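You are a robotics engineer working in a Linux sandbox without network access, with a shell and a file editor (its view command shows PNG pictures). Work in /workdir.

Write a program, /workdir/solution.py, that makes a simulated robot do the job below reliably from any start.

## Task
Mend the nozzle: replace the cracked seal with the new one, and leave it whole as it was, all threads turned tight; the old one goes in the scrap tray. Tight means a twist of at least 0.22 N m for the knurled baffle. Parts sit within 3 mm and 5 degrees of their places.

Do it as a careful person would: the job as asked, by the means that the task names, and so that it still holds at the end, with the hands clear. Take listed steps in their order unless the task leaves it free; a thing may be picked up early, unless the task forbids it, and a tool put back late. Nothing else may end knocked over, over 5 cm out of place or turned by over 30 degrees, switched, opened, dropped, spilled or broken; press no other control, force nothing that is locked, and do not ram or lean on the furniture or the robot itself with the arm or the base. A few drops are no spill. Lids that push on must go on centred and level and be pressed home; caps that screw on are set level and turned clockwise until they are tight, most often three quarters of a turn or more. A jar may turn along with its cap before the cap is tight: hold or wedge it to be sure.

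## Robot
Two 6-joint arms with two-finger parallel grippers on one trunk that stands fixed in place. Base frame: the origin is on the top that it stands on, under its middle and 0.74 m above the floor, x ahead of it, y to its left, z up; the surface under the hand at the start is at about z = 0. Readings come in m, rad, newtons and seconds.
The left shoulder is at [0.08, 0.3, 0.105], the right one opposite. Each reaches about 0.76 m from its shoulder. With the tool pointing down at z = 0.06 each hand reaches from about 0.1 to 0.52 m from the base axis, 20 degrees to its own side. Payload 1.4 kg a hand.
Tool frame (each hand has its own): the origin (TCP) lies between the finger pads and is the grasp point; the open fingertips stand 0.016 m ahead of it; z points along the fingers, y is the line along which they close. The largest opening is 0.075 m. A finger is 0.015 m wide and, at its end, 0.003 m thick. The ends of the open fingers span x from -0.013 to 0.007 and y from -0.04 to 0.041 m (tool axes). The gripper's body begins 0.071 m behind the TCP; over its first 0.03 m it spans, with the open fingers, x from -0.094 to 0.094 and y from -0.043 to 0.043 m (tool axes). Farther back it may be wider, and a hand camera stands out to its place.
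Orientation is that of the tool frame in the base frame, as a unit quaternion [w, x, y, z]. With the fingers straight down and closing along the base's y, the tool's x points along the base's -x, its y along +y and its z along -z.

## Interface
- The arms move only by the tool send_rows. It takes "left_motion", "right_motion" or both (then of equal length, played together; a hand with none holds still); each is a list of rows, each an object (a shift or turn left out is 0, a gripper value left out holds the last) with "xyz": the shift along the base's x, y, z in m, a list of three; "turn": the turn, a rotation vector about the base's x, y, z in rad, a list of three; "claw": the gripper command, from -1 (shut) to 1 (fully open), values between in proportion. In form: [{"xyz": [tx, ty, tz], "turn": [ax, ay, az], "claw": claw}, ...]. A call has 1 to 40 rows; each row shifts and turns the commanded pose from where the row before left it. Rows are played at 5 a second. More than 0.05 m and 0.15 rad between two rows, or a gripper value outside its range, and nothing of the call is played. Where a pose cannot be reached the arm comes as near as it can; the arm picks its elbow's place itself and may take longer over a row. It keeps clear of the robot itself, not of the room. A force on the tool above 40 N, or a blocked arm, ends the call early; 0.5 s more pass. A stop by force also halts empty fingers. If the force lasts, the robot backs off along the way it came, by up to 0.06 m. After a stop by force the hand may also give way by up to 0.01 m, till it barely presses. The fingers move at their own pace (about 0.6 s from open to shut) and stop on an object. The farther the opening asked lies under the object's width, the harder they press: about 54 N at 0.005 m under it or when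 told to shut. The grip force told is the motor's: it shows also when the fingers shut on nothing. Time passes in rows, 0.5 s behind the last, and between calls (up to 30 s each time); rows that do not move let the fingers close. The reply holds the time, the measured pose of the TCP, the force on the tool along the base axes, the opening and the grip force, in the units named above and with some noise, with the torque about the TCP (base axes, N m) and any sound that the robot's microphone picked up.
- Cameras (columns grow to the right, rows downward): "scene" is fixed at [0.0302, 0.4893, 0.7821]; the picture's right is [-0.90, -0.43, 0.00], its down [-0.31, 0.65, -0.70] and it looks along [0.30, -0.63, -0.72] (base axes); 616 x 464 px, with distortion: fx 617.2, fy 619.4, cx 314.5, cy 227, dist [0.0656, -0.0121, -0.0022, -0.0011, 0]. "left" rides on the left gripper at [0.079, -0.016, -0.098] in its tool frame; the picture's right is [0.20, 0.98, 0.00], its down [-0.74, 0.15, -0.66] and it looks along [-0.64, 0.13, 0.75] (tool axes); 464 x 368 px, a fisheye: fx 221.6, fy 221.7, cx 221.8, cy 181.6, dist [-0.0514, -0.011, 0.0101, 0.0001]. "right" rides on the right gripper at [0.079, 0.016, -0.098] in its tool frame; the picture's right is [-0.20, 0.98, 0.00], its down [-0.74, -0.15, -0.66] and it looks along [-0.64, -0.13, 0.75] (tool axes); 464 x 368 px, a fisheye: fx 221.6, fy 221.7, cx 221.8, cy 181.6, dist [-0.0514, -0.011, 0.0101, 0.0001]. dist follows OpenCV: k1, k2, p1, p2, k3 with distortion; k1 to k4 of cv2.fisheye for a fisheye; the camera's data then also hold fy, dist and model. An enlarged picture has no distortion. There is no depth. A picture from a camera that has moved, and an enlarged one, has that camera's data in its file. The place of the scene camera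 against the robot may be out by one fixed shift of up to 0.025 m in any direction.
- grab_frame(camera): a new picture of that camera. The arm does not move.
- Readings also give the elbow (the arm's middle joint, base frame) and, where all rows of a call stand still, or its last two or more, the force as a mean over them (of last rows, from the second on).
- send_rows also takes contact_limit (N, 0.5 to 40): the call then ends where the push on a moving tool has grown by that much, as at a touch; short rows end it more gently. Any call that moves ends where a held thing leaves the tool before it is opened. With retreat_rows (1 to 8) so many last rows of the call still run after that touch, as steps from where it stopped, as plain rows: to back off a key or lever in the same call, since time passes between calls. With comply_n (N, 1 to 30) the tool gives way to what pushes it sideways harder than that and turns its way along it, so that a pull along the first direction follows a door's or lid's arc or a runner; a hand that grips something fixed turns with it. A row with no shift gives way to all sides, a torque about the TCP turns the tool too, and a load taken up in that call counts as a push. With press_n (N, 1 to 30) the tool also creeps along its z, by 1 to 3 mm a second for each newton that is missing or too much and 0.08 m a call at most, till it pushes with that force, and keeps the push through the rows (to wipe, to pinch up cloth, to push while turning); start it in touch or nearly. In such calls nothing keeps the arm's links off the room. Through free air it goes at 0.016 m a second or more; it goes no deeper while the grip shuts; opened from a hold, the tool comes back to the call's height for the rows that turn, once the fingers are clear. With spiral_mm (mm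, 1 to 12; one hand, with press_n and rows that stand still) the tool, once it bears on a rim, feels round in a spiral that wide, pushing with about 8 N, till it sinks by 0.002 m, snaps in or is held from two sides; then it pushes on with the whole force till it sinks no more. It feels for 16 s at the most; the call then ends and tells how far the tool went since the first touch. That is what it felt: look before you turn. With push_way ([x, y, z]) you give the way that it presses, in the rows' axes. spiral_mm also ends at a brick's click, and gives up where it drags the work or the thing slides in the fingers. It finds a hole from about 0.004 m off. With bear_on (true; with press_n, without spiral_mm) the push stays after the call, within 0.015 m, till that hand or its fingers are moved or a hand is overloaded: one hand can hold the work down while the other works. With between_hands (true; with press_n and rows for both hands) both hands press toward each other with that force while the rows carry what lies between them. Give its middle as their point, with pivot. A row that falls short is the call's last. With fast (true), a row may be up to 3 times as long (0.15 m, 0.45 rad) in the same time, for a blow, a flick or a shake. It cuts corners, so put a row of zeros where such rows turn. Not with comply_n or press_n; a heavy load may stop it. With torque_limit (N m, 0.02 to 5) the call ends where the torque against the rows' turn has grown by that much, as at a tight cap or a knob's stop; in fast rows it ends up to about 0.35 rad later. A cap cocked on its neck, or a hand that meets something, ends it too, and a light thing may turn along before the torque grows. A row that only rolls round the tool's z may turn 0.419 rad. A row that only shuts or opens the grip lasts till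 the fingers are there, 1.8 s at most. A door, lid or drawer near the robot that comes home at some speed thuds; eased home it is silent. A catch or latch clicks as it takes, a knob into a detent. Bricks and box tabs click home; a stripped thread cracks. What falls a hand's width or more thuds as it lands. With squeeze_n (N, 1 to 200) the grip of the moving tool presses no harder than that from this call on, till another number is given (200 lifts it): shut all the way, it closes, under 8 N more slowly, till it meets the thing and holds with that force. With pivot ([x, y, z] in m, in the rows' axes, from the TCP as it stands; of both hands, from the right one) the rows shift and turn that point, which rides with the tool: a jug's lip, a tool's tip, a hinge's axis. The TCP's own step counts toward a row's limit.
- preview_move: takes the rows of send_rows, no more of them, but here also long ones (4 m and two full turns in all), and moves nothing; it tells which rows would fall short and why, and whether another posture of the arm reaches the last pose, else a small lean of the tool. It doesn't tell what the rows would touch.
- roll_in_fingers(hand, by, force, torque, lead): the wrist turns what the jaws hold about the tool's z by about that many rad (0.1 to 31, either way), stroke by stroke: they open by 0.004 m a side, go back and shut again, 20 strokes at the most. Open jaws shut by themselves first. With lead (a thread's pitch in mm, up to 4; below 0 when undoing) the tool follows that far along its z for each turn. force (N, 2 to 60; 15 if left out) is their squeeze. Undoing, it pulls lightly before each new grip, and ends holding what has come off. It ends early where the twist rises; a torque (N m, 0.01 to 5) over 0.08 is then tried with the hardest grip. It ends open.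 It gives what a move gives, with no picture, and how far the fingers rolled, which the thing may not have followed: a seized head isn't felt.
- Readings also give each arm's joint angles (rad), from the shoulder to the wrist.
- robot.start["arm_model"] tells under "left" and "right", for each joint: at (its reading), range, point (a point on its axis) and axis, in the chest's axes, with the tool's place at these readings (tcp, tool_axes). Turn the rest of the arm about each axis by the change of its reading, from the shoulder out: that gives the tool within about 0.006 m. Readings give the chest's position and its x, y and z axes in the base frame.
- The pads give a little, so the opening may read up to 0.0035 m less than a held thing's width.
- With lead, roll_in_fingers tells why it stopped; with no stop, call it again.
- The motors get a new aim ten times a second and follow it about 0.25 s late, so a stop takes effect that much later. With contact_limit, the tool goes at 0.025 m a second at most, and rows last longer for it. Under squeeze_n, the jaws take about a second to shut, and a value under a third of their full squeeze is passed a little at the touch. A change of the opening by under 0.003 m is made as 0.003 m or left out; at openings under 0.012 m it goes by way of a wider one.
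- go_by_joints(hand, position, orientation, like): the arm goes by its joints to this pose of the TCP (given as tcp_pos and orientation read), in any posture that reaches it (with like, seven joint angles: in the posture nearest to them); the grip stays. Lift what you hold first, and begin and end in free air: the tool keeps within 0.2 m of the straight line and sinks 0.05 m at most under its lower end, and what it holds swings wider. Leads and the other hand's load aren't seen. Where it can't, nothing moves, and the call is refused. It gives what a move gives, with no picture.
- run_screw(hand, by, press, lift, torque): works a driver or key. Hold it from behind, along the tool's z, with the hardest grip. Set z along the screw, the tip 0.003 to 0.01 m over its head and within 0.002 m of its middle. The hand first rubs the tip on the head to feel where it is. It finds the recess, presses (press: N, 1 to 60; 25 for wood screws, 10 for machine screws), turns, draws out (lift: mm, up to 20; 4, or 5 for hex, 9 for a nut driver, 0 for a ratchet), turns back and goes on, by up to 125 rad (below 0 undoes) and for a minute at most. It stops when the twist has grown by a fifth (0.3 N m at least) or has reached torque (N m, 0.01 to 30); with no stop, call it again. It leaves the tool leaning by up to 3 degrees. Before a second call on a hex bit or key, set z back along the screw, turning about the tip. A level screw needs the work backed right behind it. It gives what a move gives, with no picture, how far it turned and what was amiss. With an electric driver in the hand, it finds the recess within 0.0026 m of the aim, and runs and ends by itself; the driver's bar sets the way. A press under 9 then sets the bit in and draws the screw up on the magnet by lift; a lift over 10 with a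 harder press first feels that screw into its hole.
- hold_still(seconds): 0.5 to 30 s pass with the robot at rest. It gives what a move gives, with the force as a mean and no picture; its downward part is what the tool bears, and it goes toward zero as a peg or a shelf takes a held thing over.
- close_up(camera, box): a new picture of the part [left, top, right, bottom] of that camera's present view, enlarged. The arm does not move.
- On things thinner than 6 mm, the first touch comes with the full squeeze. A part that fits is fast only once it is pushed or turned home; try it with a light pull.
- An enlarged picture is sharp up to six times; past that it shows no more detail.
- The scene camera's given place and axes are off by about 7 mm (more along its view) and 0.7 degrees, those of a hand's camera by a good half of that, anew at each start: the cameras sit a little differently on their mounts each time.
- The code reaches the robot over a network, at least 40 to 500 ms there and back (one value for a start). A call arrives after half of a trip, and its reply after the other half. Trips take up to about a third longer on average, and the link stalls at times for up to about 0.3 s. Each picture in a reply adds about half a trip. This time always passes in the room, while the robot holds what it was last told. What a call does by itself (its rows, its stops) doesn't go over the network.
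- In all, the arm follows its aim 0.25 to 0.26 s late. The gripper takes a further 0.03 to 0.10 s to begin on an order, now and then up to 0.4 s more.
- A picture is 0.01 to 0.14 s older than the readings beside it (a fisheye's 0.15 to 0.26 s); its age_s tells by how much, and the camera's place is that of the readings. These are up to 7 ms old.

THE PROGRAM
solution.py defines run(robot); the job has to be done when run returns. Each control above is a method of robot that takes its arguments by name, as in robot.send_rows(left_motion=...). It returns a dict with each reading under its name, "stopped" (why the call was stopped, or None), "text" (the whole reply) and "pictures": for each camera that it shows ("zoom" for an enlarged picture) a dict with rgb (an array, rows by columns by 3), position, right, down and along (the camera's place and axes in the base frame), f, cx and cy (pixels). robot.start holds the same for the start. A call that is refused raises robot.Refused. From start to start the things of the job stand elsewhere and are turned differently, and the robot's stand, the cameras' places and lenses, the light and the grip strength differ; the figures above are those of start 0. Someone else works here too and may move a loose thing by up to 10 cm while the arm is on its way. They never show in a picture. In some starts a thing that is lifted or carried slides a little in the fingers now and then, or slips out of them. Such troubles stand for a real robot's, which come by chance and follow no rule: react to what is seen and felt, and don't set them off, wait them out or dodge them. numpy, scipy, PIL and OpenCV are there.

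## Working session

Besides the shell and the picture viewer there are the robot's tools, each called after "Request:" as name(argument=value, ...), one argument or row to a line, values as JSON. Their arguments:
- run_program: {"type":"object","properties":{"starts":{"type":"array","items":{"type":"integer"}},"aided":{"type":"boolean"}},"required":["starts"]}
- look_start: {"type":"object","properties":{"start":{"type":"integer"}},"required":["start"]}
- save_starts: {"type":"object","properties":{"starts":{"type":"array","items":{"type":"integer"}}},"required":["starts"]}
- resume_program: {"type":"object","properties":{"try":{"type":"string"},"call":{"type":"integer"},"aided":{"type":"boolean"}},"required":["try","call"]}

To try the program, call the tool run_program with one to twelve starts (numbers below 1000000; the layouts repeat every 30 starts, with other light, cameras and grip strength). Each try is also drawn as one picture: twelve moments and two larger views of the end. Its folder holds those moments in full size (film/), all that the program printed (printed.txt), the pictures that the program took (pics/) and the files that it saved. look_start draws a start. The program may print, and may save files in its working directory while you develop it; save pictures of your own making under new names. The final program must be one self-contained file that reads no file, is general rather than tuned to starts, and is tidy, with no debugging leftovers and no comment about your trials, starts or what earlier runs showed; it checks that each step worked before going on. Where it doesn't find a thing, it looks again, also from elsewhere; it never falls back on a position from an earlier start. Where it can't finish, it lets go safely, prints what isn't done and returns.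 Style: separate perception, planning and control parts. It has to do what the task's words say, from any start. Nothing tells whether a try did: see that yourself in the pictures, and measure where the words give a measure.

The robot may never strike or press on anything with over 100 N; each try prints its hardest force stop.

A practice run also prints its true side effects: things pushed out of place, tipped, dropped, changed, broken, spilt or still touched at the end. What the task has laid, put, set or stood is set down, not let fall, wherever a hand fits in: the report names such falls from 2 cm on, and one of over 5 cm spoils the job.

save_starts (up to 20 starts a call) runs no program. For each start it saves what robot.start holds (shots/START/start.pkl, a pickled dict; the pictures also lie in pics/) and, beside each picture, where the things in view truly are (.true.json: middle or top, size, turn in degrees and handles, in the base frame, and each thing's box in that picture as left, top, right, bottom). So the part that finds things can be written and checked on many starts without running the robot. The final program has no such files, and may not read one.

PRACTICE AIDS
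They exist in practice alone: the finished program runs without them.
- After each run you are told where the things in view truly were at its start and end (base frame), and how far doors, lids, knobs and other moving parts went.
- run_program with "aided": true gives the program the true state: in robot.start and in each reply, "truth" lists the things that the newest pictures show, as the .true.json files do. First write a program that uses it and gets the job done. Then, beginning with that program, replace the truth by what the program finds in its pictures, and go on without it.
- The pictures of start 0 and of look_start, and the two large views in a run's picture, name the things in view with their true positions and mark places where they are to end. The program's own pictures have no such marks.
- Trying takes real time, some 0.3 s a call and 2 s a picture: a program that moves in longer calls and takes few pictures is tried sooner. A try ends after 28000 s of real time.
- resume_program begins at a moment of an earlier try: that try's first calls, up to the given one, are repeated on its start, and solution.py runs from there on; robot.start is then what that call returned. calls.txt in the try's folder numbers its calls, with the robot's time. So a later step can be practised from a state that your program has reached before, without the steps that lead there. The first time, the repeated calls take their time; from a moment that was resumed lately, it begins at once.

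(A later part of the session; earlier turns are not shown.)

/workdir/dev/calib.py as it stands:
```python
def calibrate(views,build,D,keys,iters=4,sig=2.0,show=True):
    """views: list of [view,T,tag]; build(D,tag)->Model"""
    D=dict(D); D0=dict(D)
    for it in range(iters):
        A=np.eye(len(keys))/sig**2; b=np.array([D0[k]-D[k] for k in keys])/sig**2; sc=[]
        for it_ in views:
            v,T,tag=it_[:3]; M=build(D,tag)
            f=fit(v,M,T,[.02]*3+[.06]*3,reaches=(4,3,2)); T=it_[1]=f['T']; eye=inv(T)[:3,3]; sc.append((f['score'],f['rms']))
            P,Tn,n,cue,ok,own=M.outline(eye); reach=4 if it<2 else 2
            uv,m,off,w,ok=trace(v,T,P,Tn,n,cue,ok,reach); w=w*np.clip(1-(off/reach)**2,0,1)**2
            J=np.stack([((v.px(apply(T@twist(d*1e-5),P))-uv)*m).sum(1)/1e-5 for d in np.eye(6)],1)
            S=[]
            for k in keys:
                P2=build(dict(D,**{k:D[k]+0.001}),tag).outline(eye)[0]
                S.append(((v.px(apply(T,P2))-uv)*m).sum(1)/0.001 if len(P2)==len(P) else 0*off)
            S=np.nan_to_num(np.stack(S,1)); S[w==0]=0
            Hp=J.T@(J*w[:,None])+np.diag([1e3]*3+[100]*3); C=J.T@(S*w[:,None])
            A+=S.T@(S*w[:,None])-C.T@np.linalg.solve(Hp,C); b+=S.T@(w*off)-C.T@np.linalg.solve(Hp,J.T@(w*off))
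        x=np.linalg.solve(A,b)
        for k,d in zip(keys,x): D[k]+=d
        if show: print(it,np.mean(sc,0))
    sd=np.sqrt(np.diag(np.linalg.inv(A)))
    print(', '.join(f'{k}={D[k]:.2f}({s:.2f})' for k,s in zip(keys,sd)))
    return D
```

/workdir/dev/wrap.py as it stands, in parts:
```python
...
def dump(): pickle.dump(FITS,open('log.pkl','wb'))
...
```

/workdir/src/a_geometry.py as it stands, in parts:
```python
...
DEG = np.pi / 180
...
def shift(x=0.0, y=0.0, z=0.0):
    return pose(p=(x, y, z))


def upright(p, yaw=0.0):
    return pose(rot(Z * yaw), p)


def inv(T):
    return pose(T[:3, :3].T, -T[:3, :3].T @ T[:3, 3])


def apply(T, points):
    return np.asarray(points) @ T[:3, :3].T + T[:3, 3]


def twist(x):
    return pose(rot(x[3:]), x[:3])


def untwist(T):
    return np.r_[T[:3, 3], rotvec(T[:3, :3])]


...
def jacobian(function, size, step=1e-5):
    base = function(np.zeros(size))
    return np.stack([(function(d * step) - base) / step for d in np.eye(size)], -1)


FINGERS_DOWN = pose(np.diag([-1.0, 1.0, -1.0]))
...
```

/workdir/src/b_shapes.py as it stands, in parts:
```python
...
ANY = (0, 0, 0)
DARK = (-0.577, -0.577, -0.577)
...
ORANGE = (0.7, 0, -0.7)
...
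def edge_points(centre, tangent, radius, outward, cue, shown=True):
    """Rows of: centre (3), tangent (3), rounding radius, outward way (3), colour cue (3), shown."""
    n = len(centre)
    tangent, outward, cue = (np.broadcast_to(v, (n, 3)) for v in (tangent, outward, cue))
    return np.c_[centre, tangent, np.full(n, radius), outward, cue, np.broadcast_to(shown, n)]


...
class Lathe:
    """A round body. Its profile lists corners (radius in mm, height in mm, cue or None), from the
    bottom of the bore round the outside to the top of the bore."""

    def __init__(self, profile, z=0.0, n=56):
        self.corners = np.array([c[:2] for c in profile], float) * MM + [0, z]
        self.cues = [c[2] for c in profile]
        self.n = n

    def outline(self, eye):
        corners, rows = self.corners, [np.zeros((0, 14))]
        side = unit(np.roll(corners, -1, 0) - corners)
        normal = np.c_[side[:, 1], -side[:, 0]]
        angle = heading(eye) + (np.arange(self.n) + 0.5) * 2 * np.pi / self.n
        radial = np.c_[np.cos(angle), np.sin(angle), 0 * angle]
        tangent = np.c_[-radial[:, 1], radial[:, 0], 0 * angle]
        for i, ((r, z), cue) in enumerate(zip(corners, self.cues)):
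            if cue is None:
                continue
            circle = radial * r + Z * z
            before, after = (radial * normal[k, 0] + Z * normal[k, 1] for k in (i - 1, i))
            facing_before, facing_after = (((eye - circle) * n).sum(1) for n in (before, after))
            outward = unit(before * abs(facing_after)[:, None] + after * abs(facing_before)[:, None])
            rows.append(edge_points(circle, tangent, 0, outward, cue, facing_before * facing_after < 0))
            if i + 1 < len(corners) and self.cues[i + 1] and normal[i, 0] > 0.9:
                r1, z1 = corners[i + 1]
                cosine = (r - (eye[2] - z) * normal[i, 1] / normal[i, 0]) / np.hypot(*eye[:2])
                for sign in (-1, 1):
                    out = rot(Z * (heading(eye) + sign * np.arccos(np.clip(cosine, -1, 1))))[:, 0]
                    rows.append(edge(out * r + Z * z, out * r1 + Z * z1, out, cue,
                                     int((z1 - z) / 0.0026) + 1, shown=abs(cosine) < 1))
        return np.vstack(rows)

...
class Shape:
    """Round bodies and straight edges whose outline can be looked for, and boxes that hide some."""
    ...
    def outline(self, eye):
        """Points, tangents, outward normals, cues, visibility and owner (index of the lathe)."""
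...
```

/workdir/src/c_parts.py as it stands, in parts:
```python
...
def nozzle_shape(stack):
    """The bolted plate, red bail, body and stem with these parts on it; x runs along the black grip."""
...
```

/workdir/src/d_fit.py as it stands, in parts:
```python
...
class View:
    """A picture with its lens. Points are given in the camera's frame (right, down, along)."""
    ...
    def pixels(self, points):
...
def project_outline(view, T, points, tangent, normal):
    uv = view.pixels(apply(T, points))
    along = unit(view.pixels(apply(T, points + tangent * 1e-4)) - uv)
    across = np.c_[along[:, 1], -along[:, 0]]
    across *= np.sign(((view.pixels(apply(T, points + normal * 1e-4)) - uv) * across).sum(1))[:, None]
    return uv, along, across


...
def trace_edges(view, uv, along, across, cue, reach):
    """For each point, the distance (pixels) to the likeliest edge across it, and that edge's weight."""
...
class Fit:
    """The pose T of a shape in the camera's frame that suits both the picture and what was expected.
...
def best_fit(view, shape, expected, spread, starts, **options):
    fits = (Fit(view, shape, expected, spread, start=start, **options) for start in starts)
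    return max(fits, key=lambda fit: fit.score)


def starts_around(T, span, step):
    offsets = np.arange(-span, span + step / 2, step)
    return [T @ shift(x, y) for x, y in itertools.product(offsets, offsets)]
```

View /workdir/tmp/a.png

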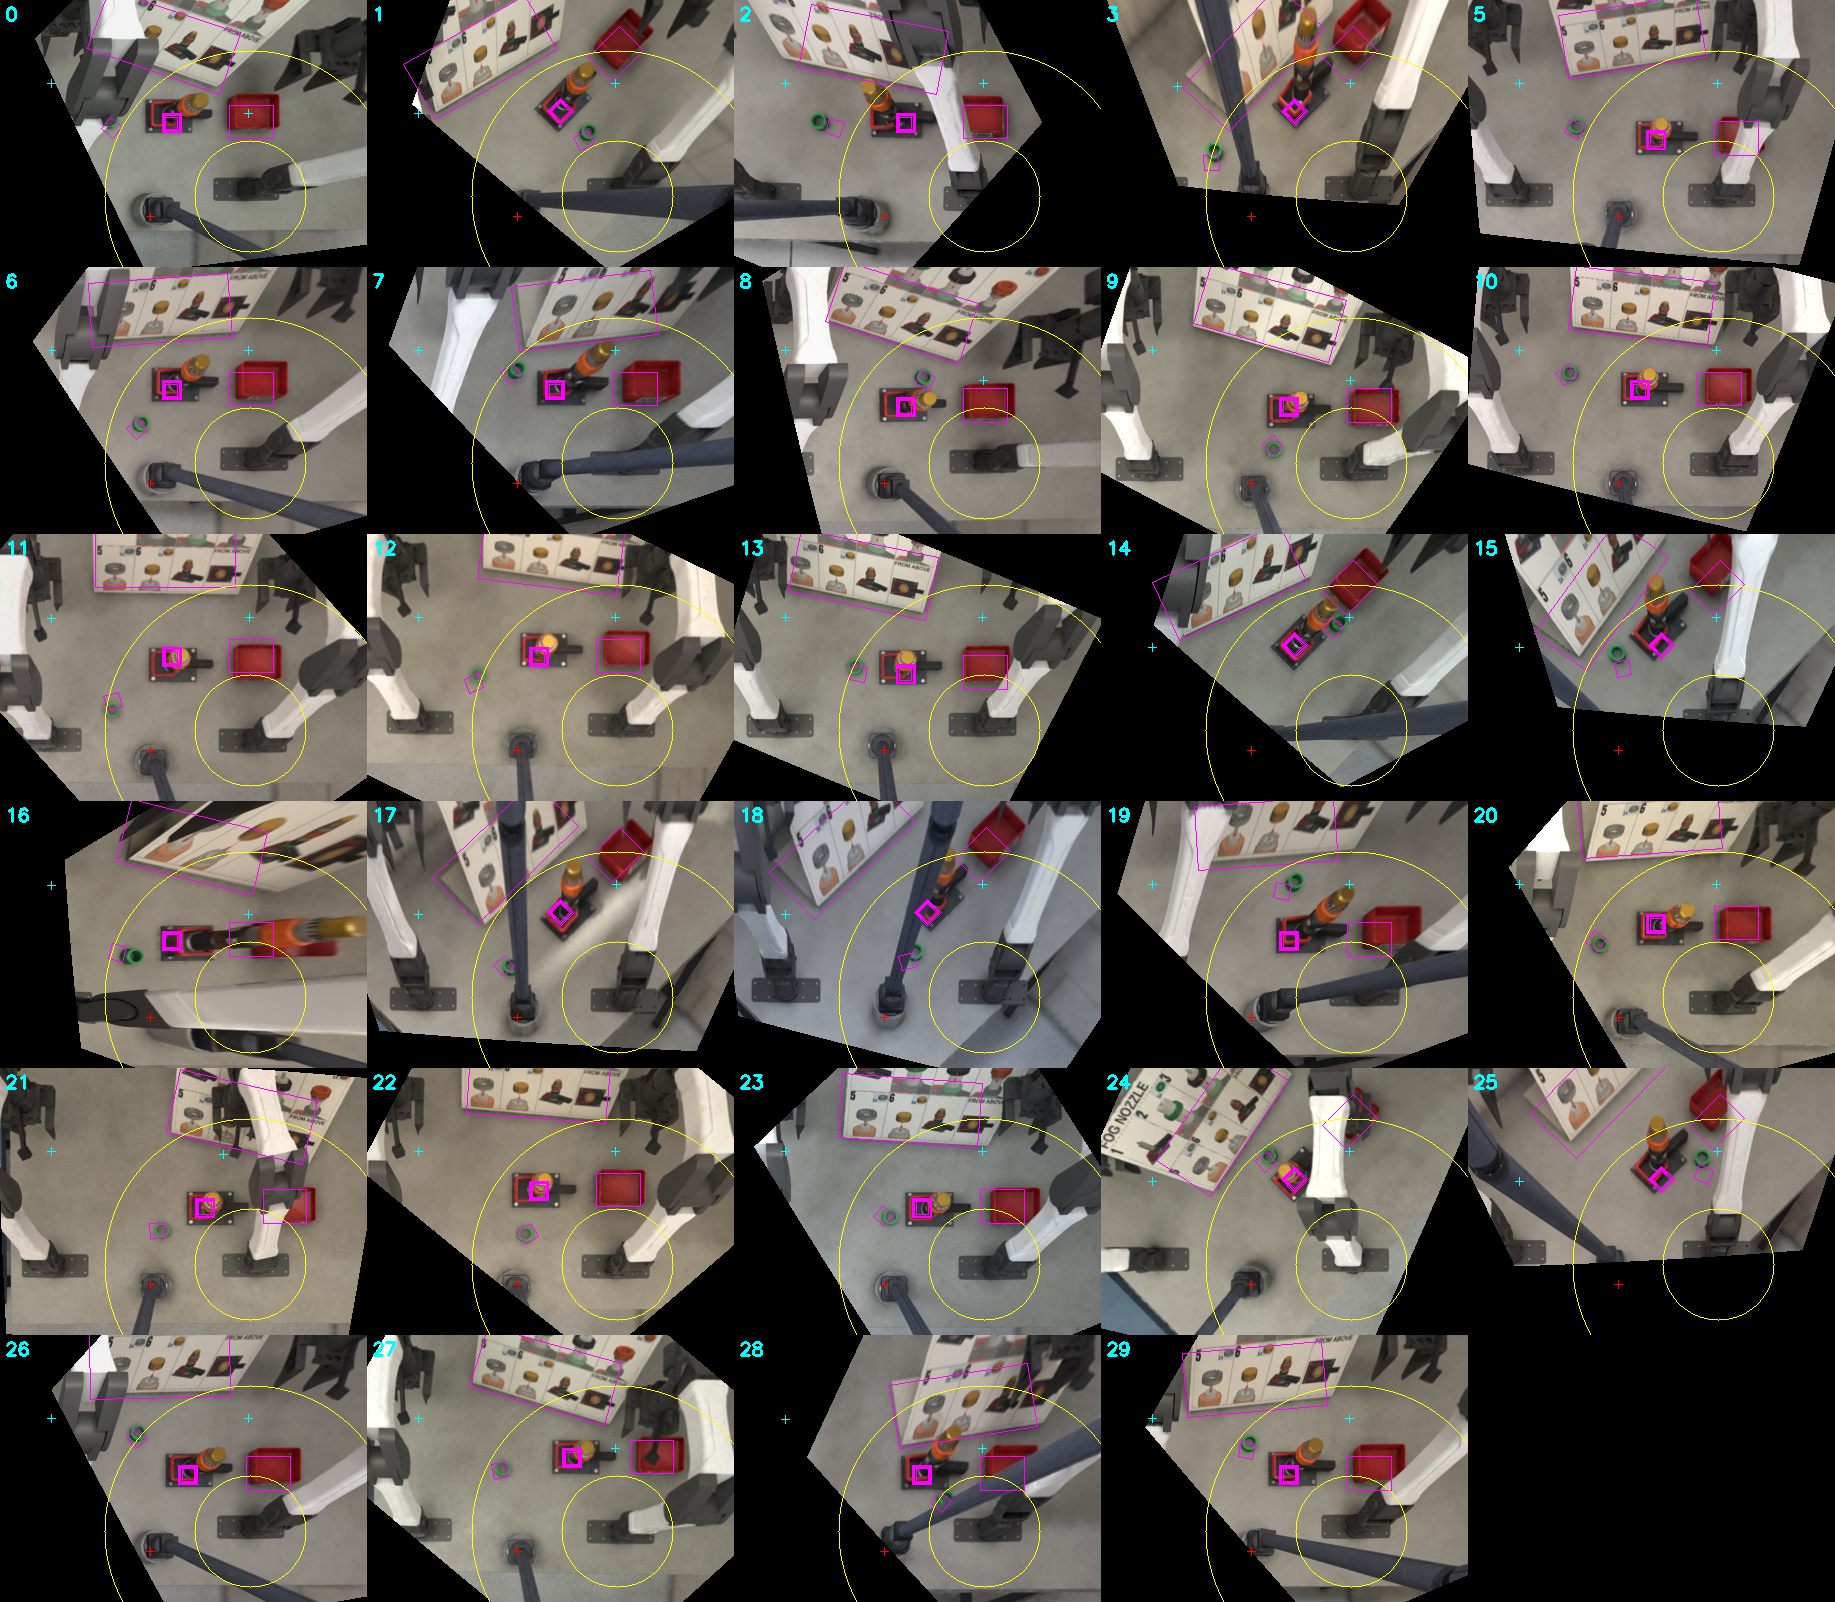

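```bash
cd /workdir && cat > dev/lib.py <<'E'
import sys,glob,json,pickle,time,numpy as np,cv2
exec(''.join(open(f).read() for f in sorted(glob.glob('/workdir/src/*.py'))))
np.set_printoptions(precision=3,suppress=True,linewidth=200)
def load_view(l):
    v=View(l['pic'])
    if l.get('blocked') is not None: v.blocked=np.unpackbits(l['blocked'])[:v.height*v.width].reshape(v.height,v.width)
    return v
def overlay(v,fits,text='',s=1.4):
    im=cv2.resize(v.rgb[:,:,::-1],None,fx=s,fy=s,interpolation=cv2.INTER_CUBIC)
    for f in fits:
        uv,sh,su=(f.uv,f.shown,f.support) if not isinstance(f,dict) else (f['uv'],f['shown'],f['support'])
        for p,a,b in zip(uv,sh,su):
            if a: cv2.circle(im,tuple(int(round(((c+.5)*s-.5)*16)) for c in p),20,(0,255,0) if b>0.3 else (255,0,255),-1,cv2.LINE_AA,4)
    cv2.putText(im,text,(5,20),0,0.6,(255,255,0),2); return im
def montage(ims,cols,name='/workdir/tmp/a.png'):
    h=max(i.shape[0] for i in ims); w=max(i.shape[1] for i in ims); out=[]
    for i in ims:
        c=np.zeros((h,w,3),np.uint8); c[:i.shape[0],:i.shape[1]]=i; out.append(c)
    while len(out)%cols: out.append(out[0]*0)
    cv2.imwrite(name,np.vstack([np.hstack(out[k:k+cols]) for k in range(0,len(out),cols)]))
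def bundle(items,D,sig,reaches=(6,4,3,2,2,2)):
    """items: dict(view,build,T,spread,cover); D: dict of params; sig: dict of prior sd for those to fit"""
    keys=list(sig); D0=dict(D); D=dict(D)
    for it in items: it.setdefault('T0',it['T'])
    for reach in reaches:
        H=np.diag([sig[k]**-2.0*0.09 for k in keys]); g=-H@np.array([D[k]-D0[k] for k in keys])
        for it in items:
            v=it['view']; f=it['fit']=Fit(v,it['build'](D),it['T0'],it['spread'],reaches=(reach,reach),start=it['T'],cover=it.get('cover',())); T=it['T']=f.T
            eye=inv(T)[:3,3]; pts,tan,nor,cue,shown,own=it['build'](D).outline(eye)
            uv,al,ac=project_outline(v,T,pts,tan,nor); off,w=trace_edges(v,uv,al,ac,cue,reach); w=w*f.shown*np.clip(1-(off/(reach*.9))**2,0,1)**2
            J=jacobian(lambda d:(v.pixels(apply(T@twist(d),pts))*ac).sum(1),6); K=[]
            for k in keys:
                p2=it['build']({**D,k:D[k]+1e-3}).outline(eye)[0]
                K.append(((v.pixels(apply(T,p2))-uv)*ac).sum(1)/1e-3 if len(p2)==len(pts) else 0*off)
            K=np.array(K).T; P=np.diag(np.array(it['spread'])**-2.0)
            A=np.linalg.inv(J.T@(J*w[:,None])+P); B=K.T@(J*w[:,None])
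            H+=K.T@(K*w[:,None])-B@A@B.T; g+=K.T@(w*off)-B@A@(J.T@(w*off)-P@untwist(inv(it['T0'])@T))
        d=np.linalg.solve(H,g)
        for k,x in zip(keys,d): D[k]+=x
    sd=np.sqrt(np.diag(np.linalg.inv(H)))*0.3
    print(' '.join(f'{k}={D[k]:.2f}({s:.2f})' for k,s in zip(keys,sd))); print('scores',np.array([it['fit'].score for it in items]))
    return D
E
cat > tmp/c1.py <<'E'
exec(open('/workdir/dev/lib.py').read())
L=pickle.load(open('runs/011_start3/log.pkl','rb'))
D=dict(rs=15,zs=103,cs=1.7,rt=4,zt=118,ct=0.8,rb=24,rc=27,zc=12,
  sr=22.5,sb=15.7,sc=1.0,sh=11, fr=26,fb=15.7,fc=2.5,fz=2.5,fl=0.0,fh=15,
  pr=28.7,pb=15.7,p0=9.8,p1=14,p2=29.5,pr0=24.8,pr2=26.6,pl=21.5,ph=32, tr=24,tb=15.7,t1=7,th=12,t2=19.3)
def prof(D):
    g=D.get
    return dict(
    stem=[(0,36,None),(g('rs'),36,ANY),(g('rs'),g('zs')-g('cs'),ANY),(g('rs')-g('cs'),g('zs'),ANY),(g('rt'),g('zs'),ANY),(g('rt'),g('zt')-g('ct'),ANY),(g('rt')-g('ct'),g('zt'),ANY),(0,g('zt'),None)],
    body=[(0,4,None),(g('rc'),4,None),(g('rc'),g('zc'),None),(g('rb'),g('zc'),None),(g('rb'),36,None),(0,36,None)],
    seal=[(g('sb'),0,ANY),(g('sr'),0,ANY),(g('sr'),g('sh')-g('sc'),ANY),(g('sr')-g('sc'),g('sh'),ANY),(g('sb'),g('sh'),ANY)],
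    flow=[(g('fb'),0,DARK),(g('fr'),g('fl'),DARK),(g('fr'),g('fh')-g('fz'),DARK),(g('fr')-g('fc'),g('fh'),DARK),(g('fb'),g('fh'),DARK)],
    sleeve=[(g('pb'),0,ANY),(g('pl'),0,ANY),(g('pl'),g('p0'),ANY),(g('pr0'),g('p0'),ORANGE),(g('pr'),g('p1'),ORANGE),(g('pr'),g('p2'),ORANGE),(g('pr2'),g('ph'),ORANGE),(g('pb'),g('ph'),ORANGE)],
    tooth=[(g('tb'),0,ANY),(g('tr'),0,ANY),(g('tr'),g('t1'),ANY),(g('t2'),g('t1'),None),(g('t2'),g('th'),None),(g('tb'),g('th'),ANY)])
seat=dict(seal=.036,flow=.047,sleeve=.062,tooth=.094)
def noz(names):
    def build(D):
        s=nozzle_shape([]); p=prof(D); s.lathes=[Lathe(p[n],seat[n]) for n in names]+[Lathe(p['body']),Lathe(p['stem'])]; return s
    return build
def one(n): return lambda D: Shape([Lathe(prof(D)[n])])
items=[]; names=['seal','flow','sleeve','tooth']
for idx,k in (((12,15),4),((22,25),3),((32,35),2),((42,45),1),((52,53,54,55,56,57),0)):
    for i in idx: items.append(dict(i=i,view=load_view(L[i]),build=noz(names[:k]),T=L[i]['T'],spread=[.003]*3+[.3*DEG]*3))
for i,k in ((13,4),(23,3),(33,2),(43,1)): items.append(dict(i=i,view=load_view(L[i]),build=noz(names[:k]),T=L[i-1]['T'],spread=[.003]*3+[.3*DEG]*3))
N=upright([0.315,-0.131,0],-45*DEG)
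for i,k in ((14,4),(24,3),(34,2),(44,1),(58,0),(59,0)):
    v=load_view(L[i]); T=inv(v.pose)@N; sp=[.02]*3+[.6*DEG]*3
    if i==14: f=best_fit(v,noz(names[:k])(D),T,sp,[T@shift(x,y,z) for x in np.arange(-.02,.021,.008) for y in np.arange(-.02,.021,.008) for z in (-.012,0,.012)],reaches=(20,14,10,6,4,3)); T14=f.T; print(f.score,untwist(inv(T)@T14))
    items.append(dict(i=i,view=v,build=noz(names[:k]),T=T14,spread=[.02]*3+[.6*DEG]*3))
for i,n,grip in ((18,'tooth',.018),(16,'tooth',.018),(26,'sleeve',.026),(28,'sleeve',.026),(36,'flow',.018),(38,'flow',.018),(46,'seal',.018),(48,'seal',.018)):
    v=load_view(L[i]); T=inv(L[i]['mount'])@FINGERS_DOWN@shift(z=-grip); sp=[.003]*3+[.5*DEG]*3
    items.append(dict(i=i,view=v,build=one(n),T=Fit(v,one(n)(D),T,sp,reaches=(16,12,8,5,3)).T,T0=T,spread=sp))
for i,n in ((29,'sleeve'),(30,'sleeve'),(31,'sleeve'),(49,'seal'),(50,'seal'),(51,'seal')):
    v=load_view(L[i]); T=inv(L[i]['cam'])@shift(*L[i]['P']); sp=[.004]*3+[.5*DEG]*3
    items.append(dict(i=i,view=v,build=one(n),T=best_fit(v,one(n)(D),T,sp,starts_around(T,.004,.004),reaches=(16,12,8,5,3)).T,T0=T,spread=sp))
sig={k:1.0 for k in D if k not in('rb','rc','zc','t2','sh','fh','ph','th')}
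sig.update(sr=.1,fr=.1,tr=.1,zs=2,zt=2,sh=.5,fh=.3,th=.5,ph=.3)
D=bundle(items,D,sig,reaches=(8,6,4,3,3,2,2,2))
pickle.dump(D,open('tmp/D.pkl','wb'))
g={it['i']:it for it in items}
montage([overlay(g[i]['view'],[g[i]['fit']],str(i),1.25 if g[i]['view'].width<500 else 1) for i in (14,24,34,58,13,33,18,28,38)],3)
for it in items[-14:]: print(it['i'],untwist(inv(it['T0'])@it['T'])*[1e3,1e3,1e3,57,57,57])
E
time python3 tmp/c1.py
```

```text
0.650179261330122 [ 0.021 -0.002  0.013 -0.004 -0.005 -0.003]
rs=15.03(0.00) zs=104.71(0.03) cs=2.82(0.04) rt=3.97(0.00) zt=119.32(0.03) ct=3.24(0.03) sr=23.10(0.01) sb=16.12(0.01) sc=2.12(0.03) fr=25.97(0.01) fb=15.91(0.01) fc=3.64(0.05) fz=3.64(0.04) fl=-0.22(0.02) pr=28.92(0.01) pb=15.81(0.01) p0=9.88(0.08) p1=14.48(0.03) p2=28.78(0.02) pr0=24.87(0.11) pr2=25.93(0.03) pl=21.73(0.01) tr=24.11(0.01) tb=15.76(0.01) t1=7.21(0.03) sh=11.32(0.03) fh=15.26(0.03) th=12.08(0.03) ph=32.11(0.03)
scores [0.813 0.78  0.887 0.782 0.759 0.767 0.799 0.816 0.849 0.756 0.791 0.91  0.786 0.842 0.791 0.825 0.728 0.791 0.762 0.756 0.757 0.705 0.728 0.76  0.821 0.826 0.855 0.869 0.776 0.918 0.945 1.    0.81
 0.866 0.902 0.91  0.837 0.93 ]
18 [-1.194  0.086 -0.089 -0.299 -0.905  0.   ]
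16 [-1.313  0.102  0.102 -0.214 -0.738 -0.   ]
26 [-1.676 -0.021 -0.404 -0.131 -0.222  0.   ]
28 [-1.498  0.07  -0.563 -0.051 -0.347  0.   ]
36 [-0.943  0.155 -0.899 -0.021 -0.086 -0.   ]
38 [-0.97   0.142 -0.674 -0.129 -0.358  0.   ]
46 [ 0.826 -0.17  -1.578 -0.38  -0.789  0.   ]
48 [ 0.873 -0.178 -1.659 -0.378 -0.866 -0.   ]
29 [-3.359  6.461  2.733 -0.944  0.951 -0.   ]
30 [-6.627  9.23   3.474 -0.565  1.022 -0.   ]
31 [ 0.17   0.926 -0.149 -1.018  0.942 -0.   ]
49 [ 0.355 -1.961  2.756  0.783 -0.032 -0.   ]
50 [ 0.198 -2.466  0.581  0.835 -0.092  0.   ]
51 [ 0.853 -1.03  -0.153  0.012  0.15  -0.   ]
real	0m57.855s
user	1m4.282s
sys	0m1.490s
```

View /workdir/tmp/a.png

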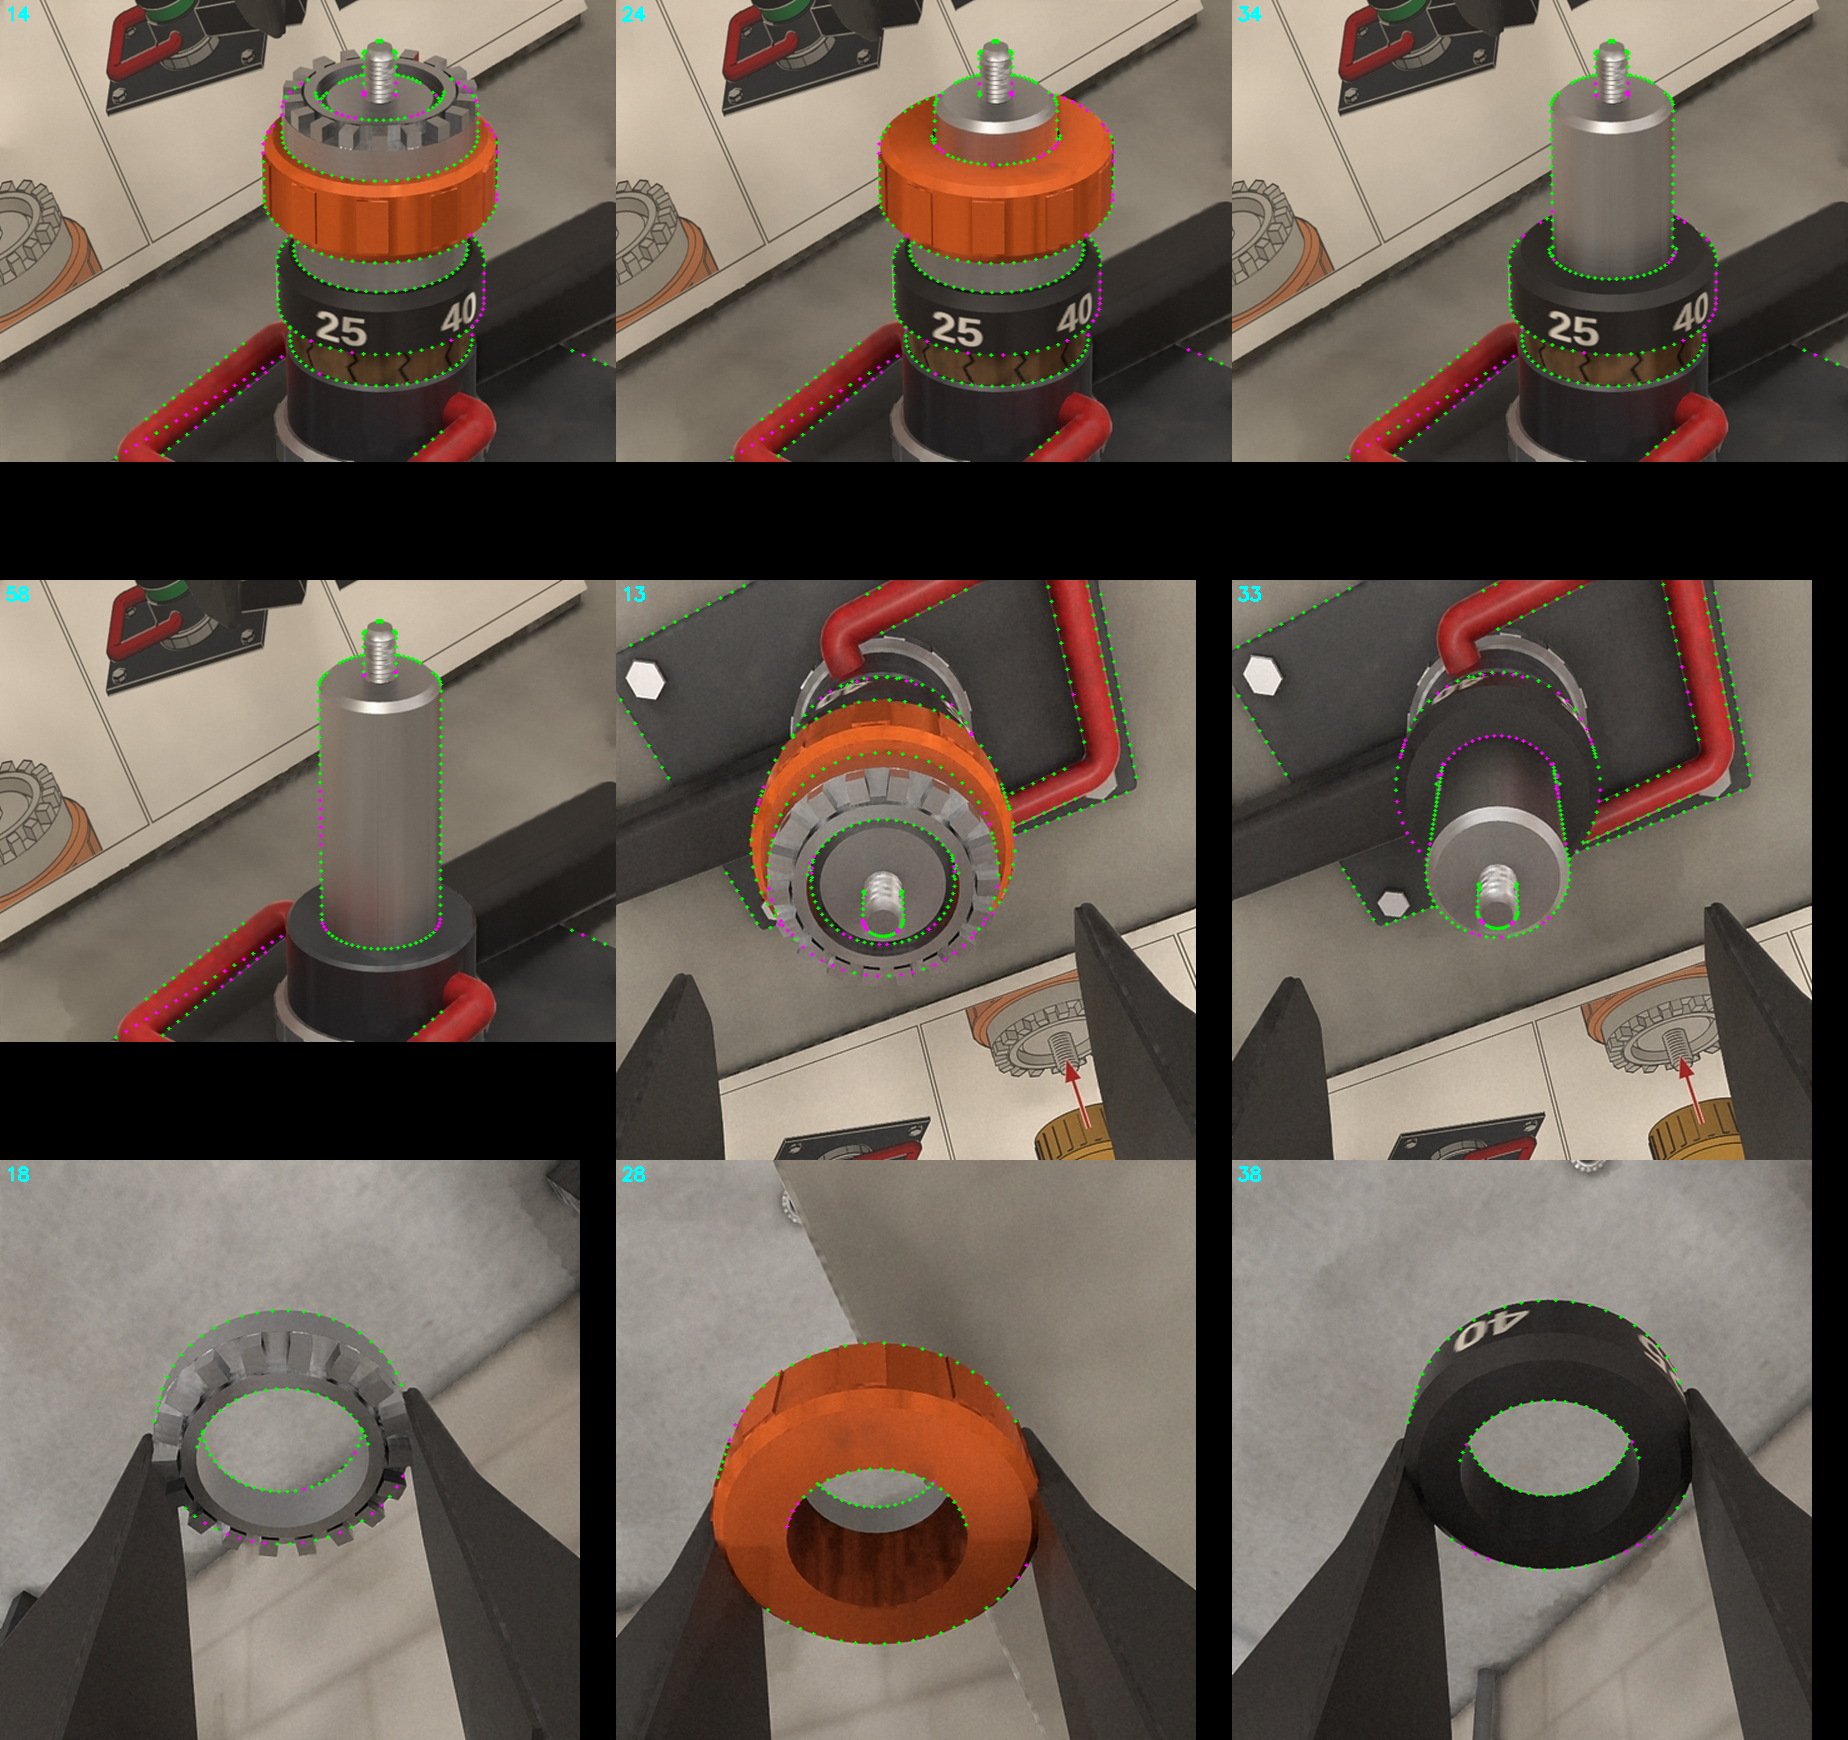

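```bash
cd /workdir && python3 - <<'E'
import json,glob
d=json.load(open('shots/3/pics/000_scene.true.json'))
for t in (d if isinstance(d,list) else d['things']): print(t)
s=open('src/b_shapes.py').read()
s=s.replace("""            rows.append(edge_points(circle, tangent, 0, outward, cue, facing_before * facing_after < 0))
""","""            shown = np.maximum(facing_before, facing_after) > 0 if cue == ANY else facing_before * facing_after < 0
            rows.append(edge_points(circle, tangent, 0, outward, cue, shown))
""")
s=s.replace('''    bottom of the bore round the outside to the top of the bore."""''','''    bottom of the bore round the outside to the top of the bore. A corner with a colour cue is looked
    for where it bounds the body, one with the cue ANY also where it shows as a crease."""''')
open('src/b_shapes.py','w').write(s)
s=open('tmp/c1.py').read()
s=s.replace('DARK','ANY').replace("(g('pb'),g('ph'),ORANGE)","(g('pb'),g('ph'),ANY)").replace("(g('pr2'),g('ph'),ORANGE)","(g('pr2'),g('ph'),ANY)").replace("(g('t2'),g('th'),None)","(g('t2'),g('th'),ANY)")
s=s.replace("rs=15,zs=103,cs=1.7,rt=4,zt=118,ct=0.8","rs=15,zs=104,cs=2,rt=4,zt=119,ct=1").replace("fc=2.5,fz=2.5","fc=3,fz=3").replace("pr2=26.6","pr2=26.2").replace("p2=29.5","p2=29.2")
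s=s.replace("sig={k:1.0","items=[it for it in items if it['i']>=52 or it['i'] in (18,16,26,28,36,38,46,48,29,30,31,49,50,51,34,44,33,43)]\nsig={k:1.0")
s=s.replace("'t2',","").replace("sr=.1,fr=.1,tr=.1","sr=.002,fr=.002,tr=.002,pr=.002").replace("reaches=(8,6,4,3,3,2,2,2)","reaches=(4,3,3,2,2,2)").replace("(14,24,34,58,13,33,18,28,38)],3)","(58,54,48,49,18,28,38,29)],4)").replace('1.25 if','1.0 if')
open('tmp/c2.py','w').write(s)
E
time python3 tmp/c2.py
```

```text
{'name': 'new seal', 'centre': [0.161, 0.118, 0.006], 'size': [0.045, 0.045, 0.011], 'yaw': 2.0, 'tilt': 0, 'foot_top_z': [0.0, 0.011], 'box': [108, 376, 147, 408]}
{'name': 'flow ring', 'centre': [0.315, -0.131, 0.054], 'size': [0.052, 0.052, 0.015], 'yaw': -45.0, 'tilt': 0, 'foot_top_z': [0.047, 0.062], 'box': [301, 276, 336, 297]}
{'name': 'pattern sleeve', 'centre': [0.315, -0.131, 0.078], 'size': [0.057, 0.057, 0.032], 'yaw': -45.0, 'tilt': 0, 'foot_top_z': [0.062, 0.094], 'box': [298, 257, 338, 286]}
{'name': 'toothed ring', 'centre': [0.315, -0.131, 0.1], 'size': [0.048, 0.048, 0.012], 'yaw': -45.0, 'tilt': 0, 'foot_top_z': [0.094, 0.106], 'box': [301, 248, 335, 267]}
{'name': 'knurled baffle', 'centre': [0.315, -0.131, 0.114], 'size': [0.037, 0.037, 0.016], 'yaw': -45.0, 'tilt': 0, 'foot_top_z': [0.106, 0.122], 'box': [305, 238, 331, 258]}
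{'name': 'cracked seal', 'centre': [0.315, -0.131, 0.042], 'size': [0.045, 0.045, 0.011], 'yaw': -45.0, 'tilt': 0, 'foot_top_z': [0.036, 0.047], 'box': [303, 293, 333, 302]}
{'name': 'scrap tray', 'top': [0.488, -0.297, 0.004], 'size': [0.12, 0.09], 'yaw': -45.0}
{'name': 'scrap tray', 'centre': [0.488, -0.297, 0.015], 'size': [0.13, 0.1, 0.03], 'yaw': -45.0, 'tilt': 0, 'foot_top_z': [0.0, 0.03], 'box': [360, 224, 443, 277]}
{'name': 'leaflet', 'centre': [0.476, -0.007, 0.133], 'size': [0.42, 0.193, 0.265], 'yaw': -43.0, 'tilt': 0, 'foot_top_z': [0.0, 0.265], 'box': [86, 90, 353, 338]}
0.5979355874706542 [ 0.02  -0.003  0.014 -0.003 -0.008 -0.003]
rs=15.05(0.00) zs=103.96(0.02) cs=2.08(0.00) rt=3.77(0.00) zt=117.93(0.02) ct=0.80(0.01) sr=22.50(0.00) sb=15.65(0.01) sc=1.02(0.01) fr=26.00(0.00) fb=15.75(0.01) fc=2.97(0.01) fz=3.18(0.02) fl=-0.20(0.03) pr=28.70(0.00) pb=15.67(0.01) p0=9.80(1.00) p1=13.25(0.05) p2=28.75(0.04) pr0=24.80(1.00) pr2=26.57(0.01) pl=22.16(0.03) tr=24.00(0.00) tb=15.63(0.01) t1=7.07(0.03) t2=19.15(0.01) sh=10.85(0.02) fh=14.92(0.02) th=11.18(0.03) ph=31.21(0.03)
scores [0.821 0.76  0.724 0.825 0.765 0.818 0.773 0.698 0.688 0.626 0.621 0.667 0.735 0.789 0.872 0.833 0.748 0.724 0.755 0.712 0.792 0.767 0.852 0.777 0.773 0.82 ]
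18 [-1.555  0.151  0.705 -0.156 -0.169 -0.   ]
16 [-1.563  0.146  0.714 -0.122 -0.197 -0.   ]
26 [-1.747  0.213  0.184  0.028  0.042  0.   ]
28 [-1.742  0.204  0.189 -0.022  0.027  0.   ]
36 [-0.98   0.168 -1.043  0.106  0.3    0.   ]
38 [-0.892  0.167 -1.114  0.089  0.211 -0.   ]
46 [-0.712  0.132  0.174 -0.232  0.034 -0.   ]
48 [-0.653  0.116  0.104 -0.236 -0.084 -0.   ]
29 [-3.389  6.645  3.447 -0.884  1.123  0.   ]
30 [-6.522  9.034  3.582 -0.503  1.285  0.   ]
31 [ 0.163  1.134  1.262 -1.192  0.93   0.   ]
49 [-0.233 -3.255  5.102  0.613  0.245  0.   ]
50 [-0.594 -4.72   3.745  0.283  0.172  0.   ]
51 [ 0.397 -1.474  3.322  0.336  0.046  0.   ]
real	0m32.482s
user	0m34.089s
sys	0m1.121s
```

View /workdir/tmp/a.png

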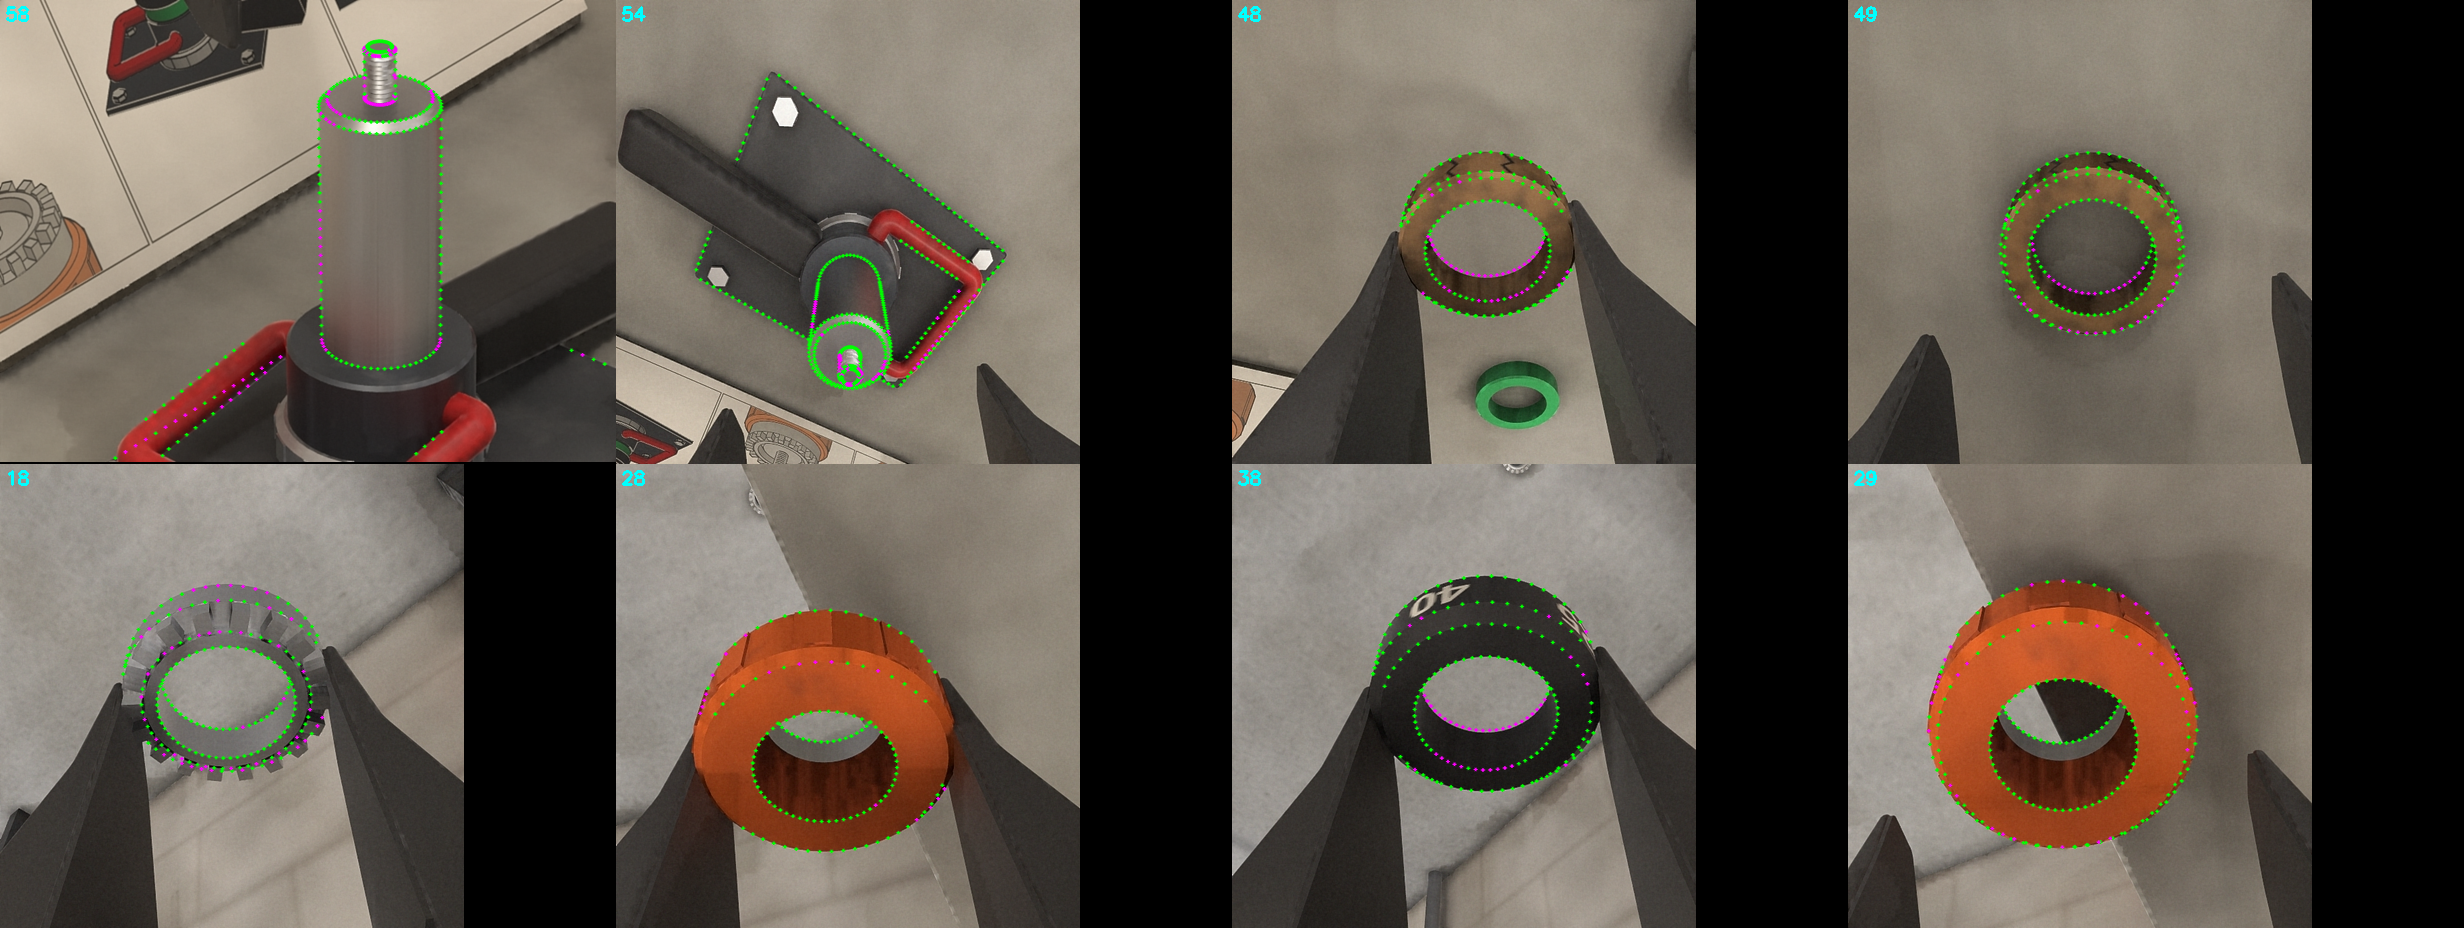

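```bash
cd /workdir && python3 - <<'E'
s=open('tmp/c2.py').read()
s=s.replace("t2=19.3)","t2=19.15,sz=1.,fzb=1.,pz=.5,tz=.5,so=0.3,to=0.3)").replace("ph=32","ph=32").replace("fh=15","fh=15")
s=s.replace("seal=[(g('sb'),0,ANY),(g('sr'),0,ANY)","seal=[(g('sb'),g('sz'),ANY),(g('sr'),g('so'),ANY)").replace("flow=[(g('fb'),0,ANY)","flow=[(g('fb'),g('fzb'),ANY)").replace("sleeve=[(g('pb'),0,ANY)","sleeve=[(g('pb'),g('pz'),ANY)").replace("tooth=[(g('tb'),0,ANY),(g('tr'),0,ANY)","tooth=[(g('tb'),g('tz'),ANY),(g('tr'),g('to'),ANY)")
s=s.replace("sh=.5,fh=.3,th=.5,ph=.3","").replace("zt=2,)","zt=2)").replace("(g('pr'),g('p2'),ORANGE)","(g('pr'),g('p2'),ANY)")
open('tmp/c3.py','w').write(s)
E
time python3 tmp/c3.py
```

```text
0.5654693229149813 [ 0.02  -0.003  0.014 -0.002 -0.009 -0.002]
rs=15.04(0.00) zs=104.05(0.02) cs=2.08(0.00) rt=3.77(0.00) zt=118.03(0.02) ct=0.80(0.01) sr=22.50(0.00) sb=15.64(0.01) sc=1.02(0.01) fr=26.00(0.00) fb=15.73(0.01) fc=2.97(0.01) fz=3.16(0.02) fl=-0.10(0.02) pr=28.70(0.00) pb=15.73(0.01) p0=9.80(1.00) p1=13.71(0.04) p2=29.90(0.01) pr0=24.80(1.00) pr2=26.68(0.01) pl=21.91(0.04) tr=24.00(0.00) tb=15.67(0.01) t1=7.82(0.03) t2=19.22(0.01) sz=1.08(0.02) fzb=1.05(0.03) pz=0.74(0.03) tz=0.95(0.03) so=-0.11(0.02) to=-0.01(0.05)
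scores [0.817 0.756 0.723 0.825 0.765 0.823 0.773 0.696 0.682 0.628 0.617 0.661 0.769 0.809 0.878 0.861 0.852 0.848 0.875 0.845 0.79  0.761 0.857 0.836 0.848 0.823]
18 [-1.257  0.102 -0.501 -0.117 -0.216  0.   ]
16 [-1.289  0.102 -0.458 -0.056 -0.235 -0.   ]
26 [-1.439  0.137 -1.097  0.021  0.152 -0.   ]
28 [-1.397  0.163 -1.108  0.028  0.127 -0.   ]
36 [-0.99   0.162 -1.112  0.074  0.26  -0.   ]
38 [-0.92   0.159 -1.187  0.034  0.226  0.   ]
46 [-0.483  0.073 -0.258 -0.294 -0.223 -0.   ]
48 [-0.453  0.051 -0.305 -0.333 -0.268  0.   ]
29 [-3.256  6.352  1.955 -0.772  1.113  0.   ]
30 [-6.263  8.457  1.819 -0.425  1.342 -0.   ]
31 [ 0.148  1.025 -0.279 -1.121  0.975  0.   ]
49 [-0.187 -3.181  4.774  0.644  0.18   0.   ]
50 [-0.526 -4.514  3.301  0.401  0.141  0.   ]
51 [ 0.372 -1.499  3.112  0.181  0.188  0.   ]
real	0m34.995s
user	0m36.653s
sys	0m1.065s
```

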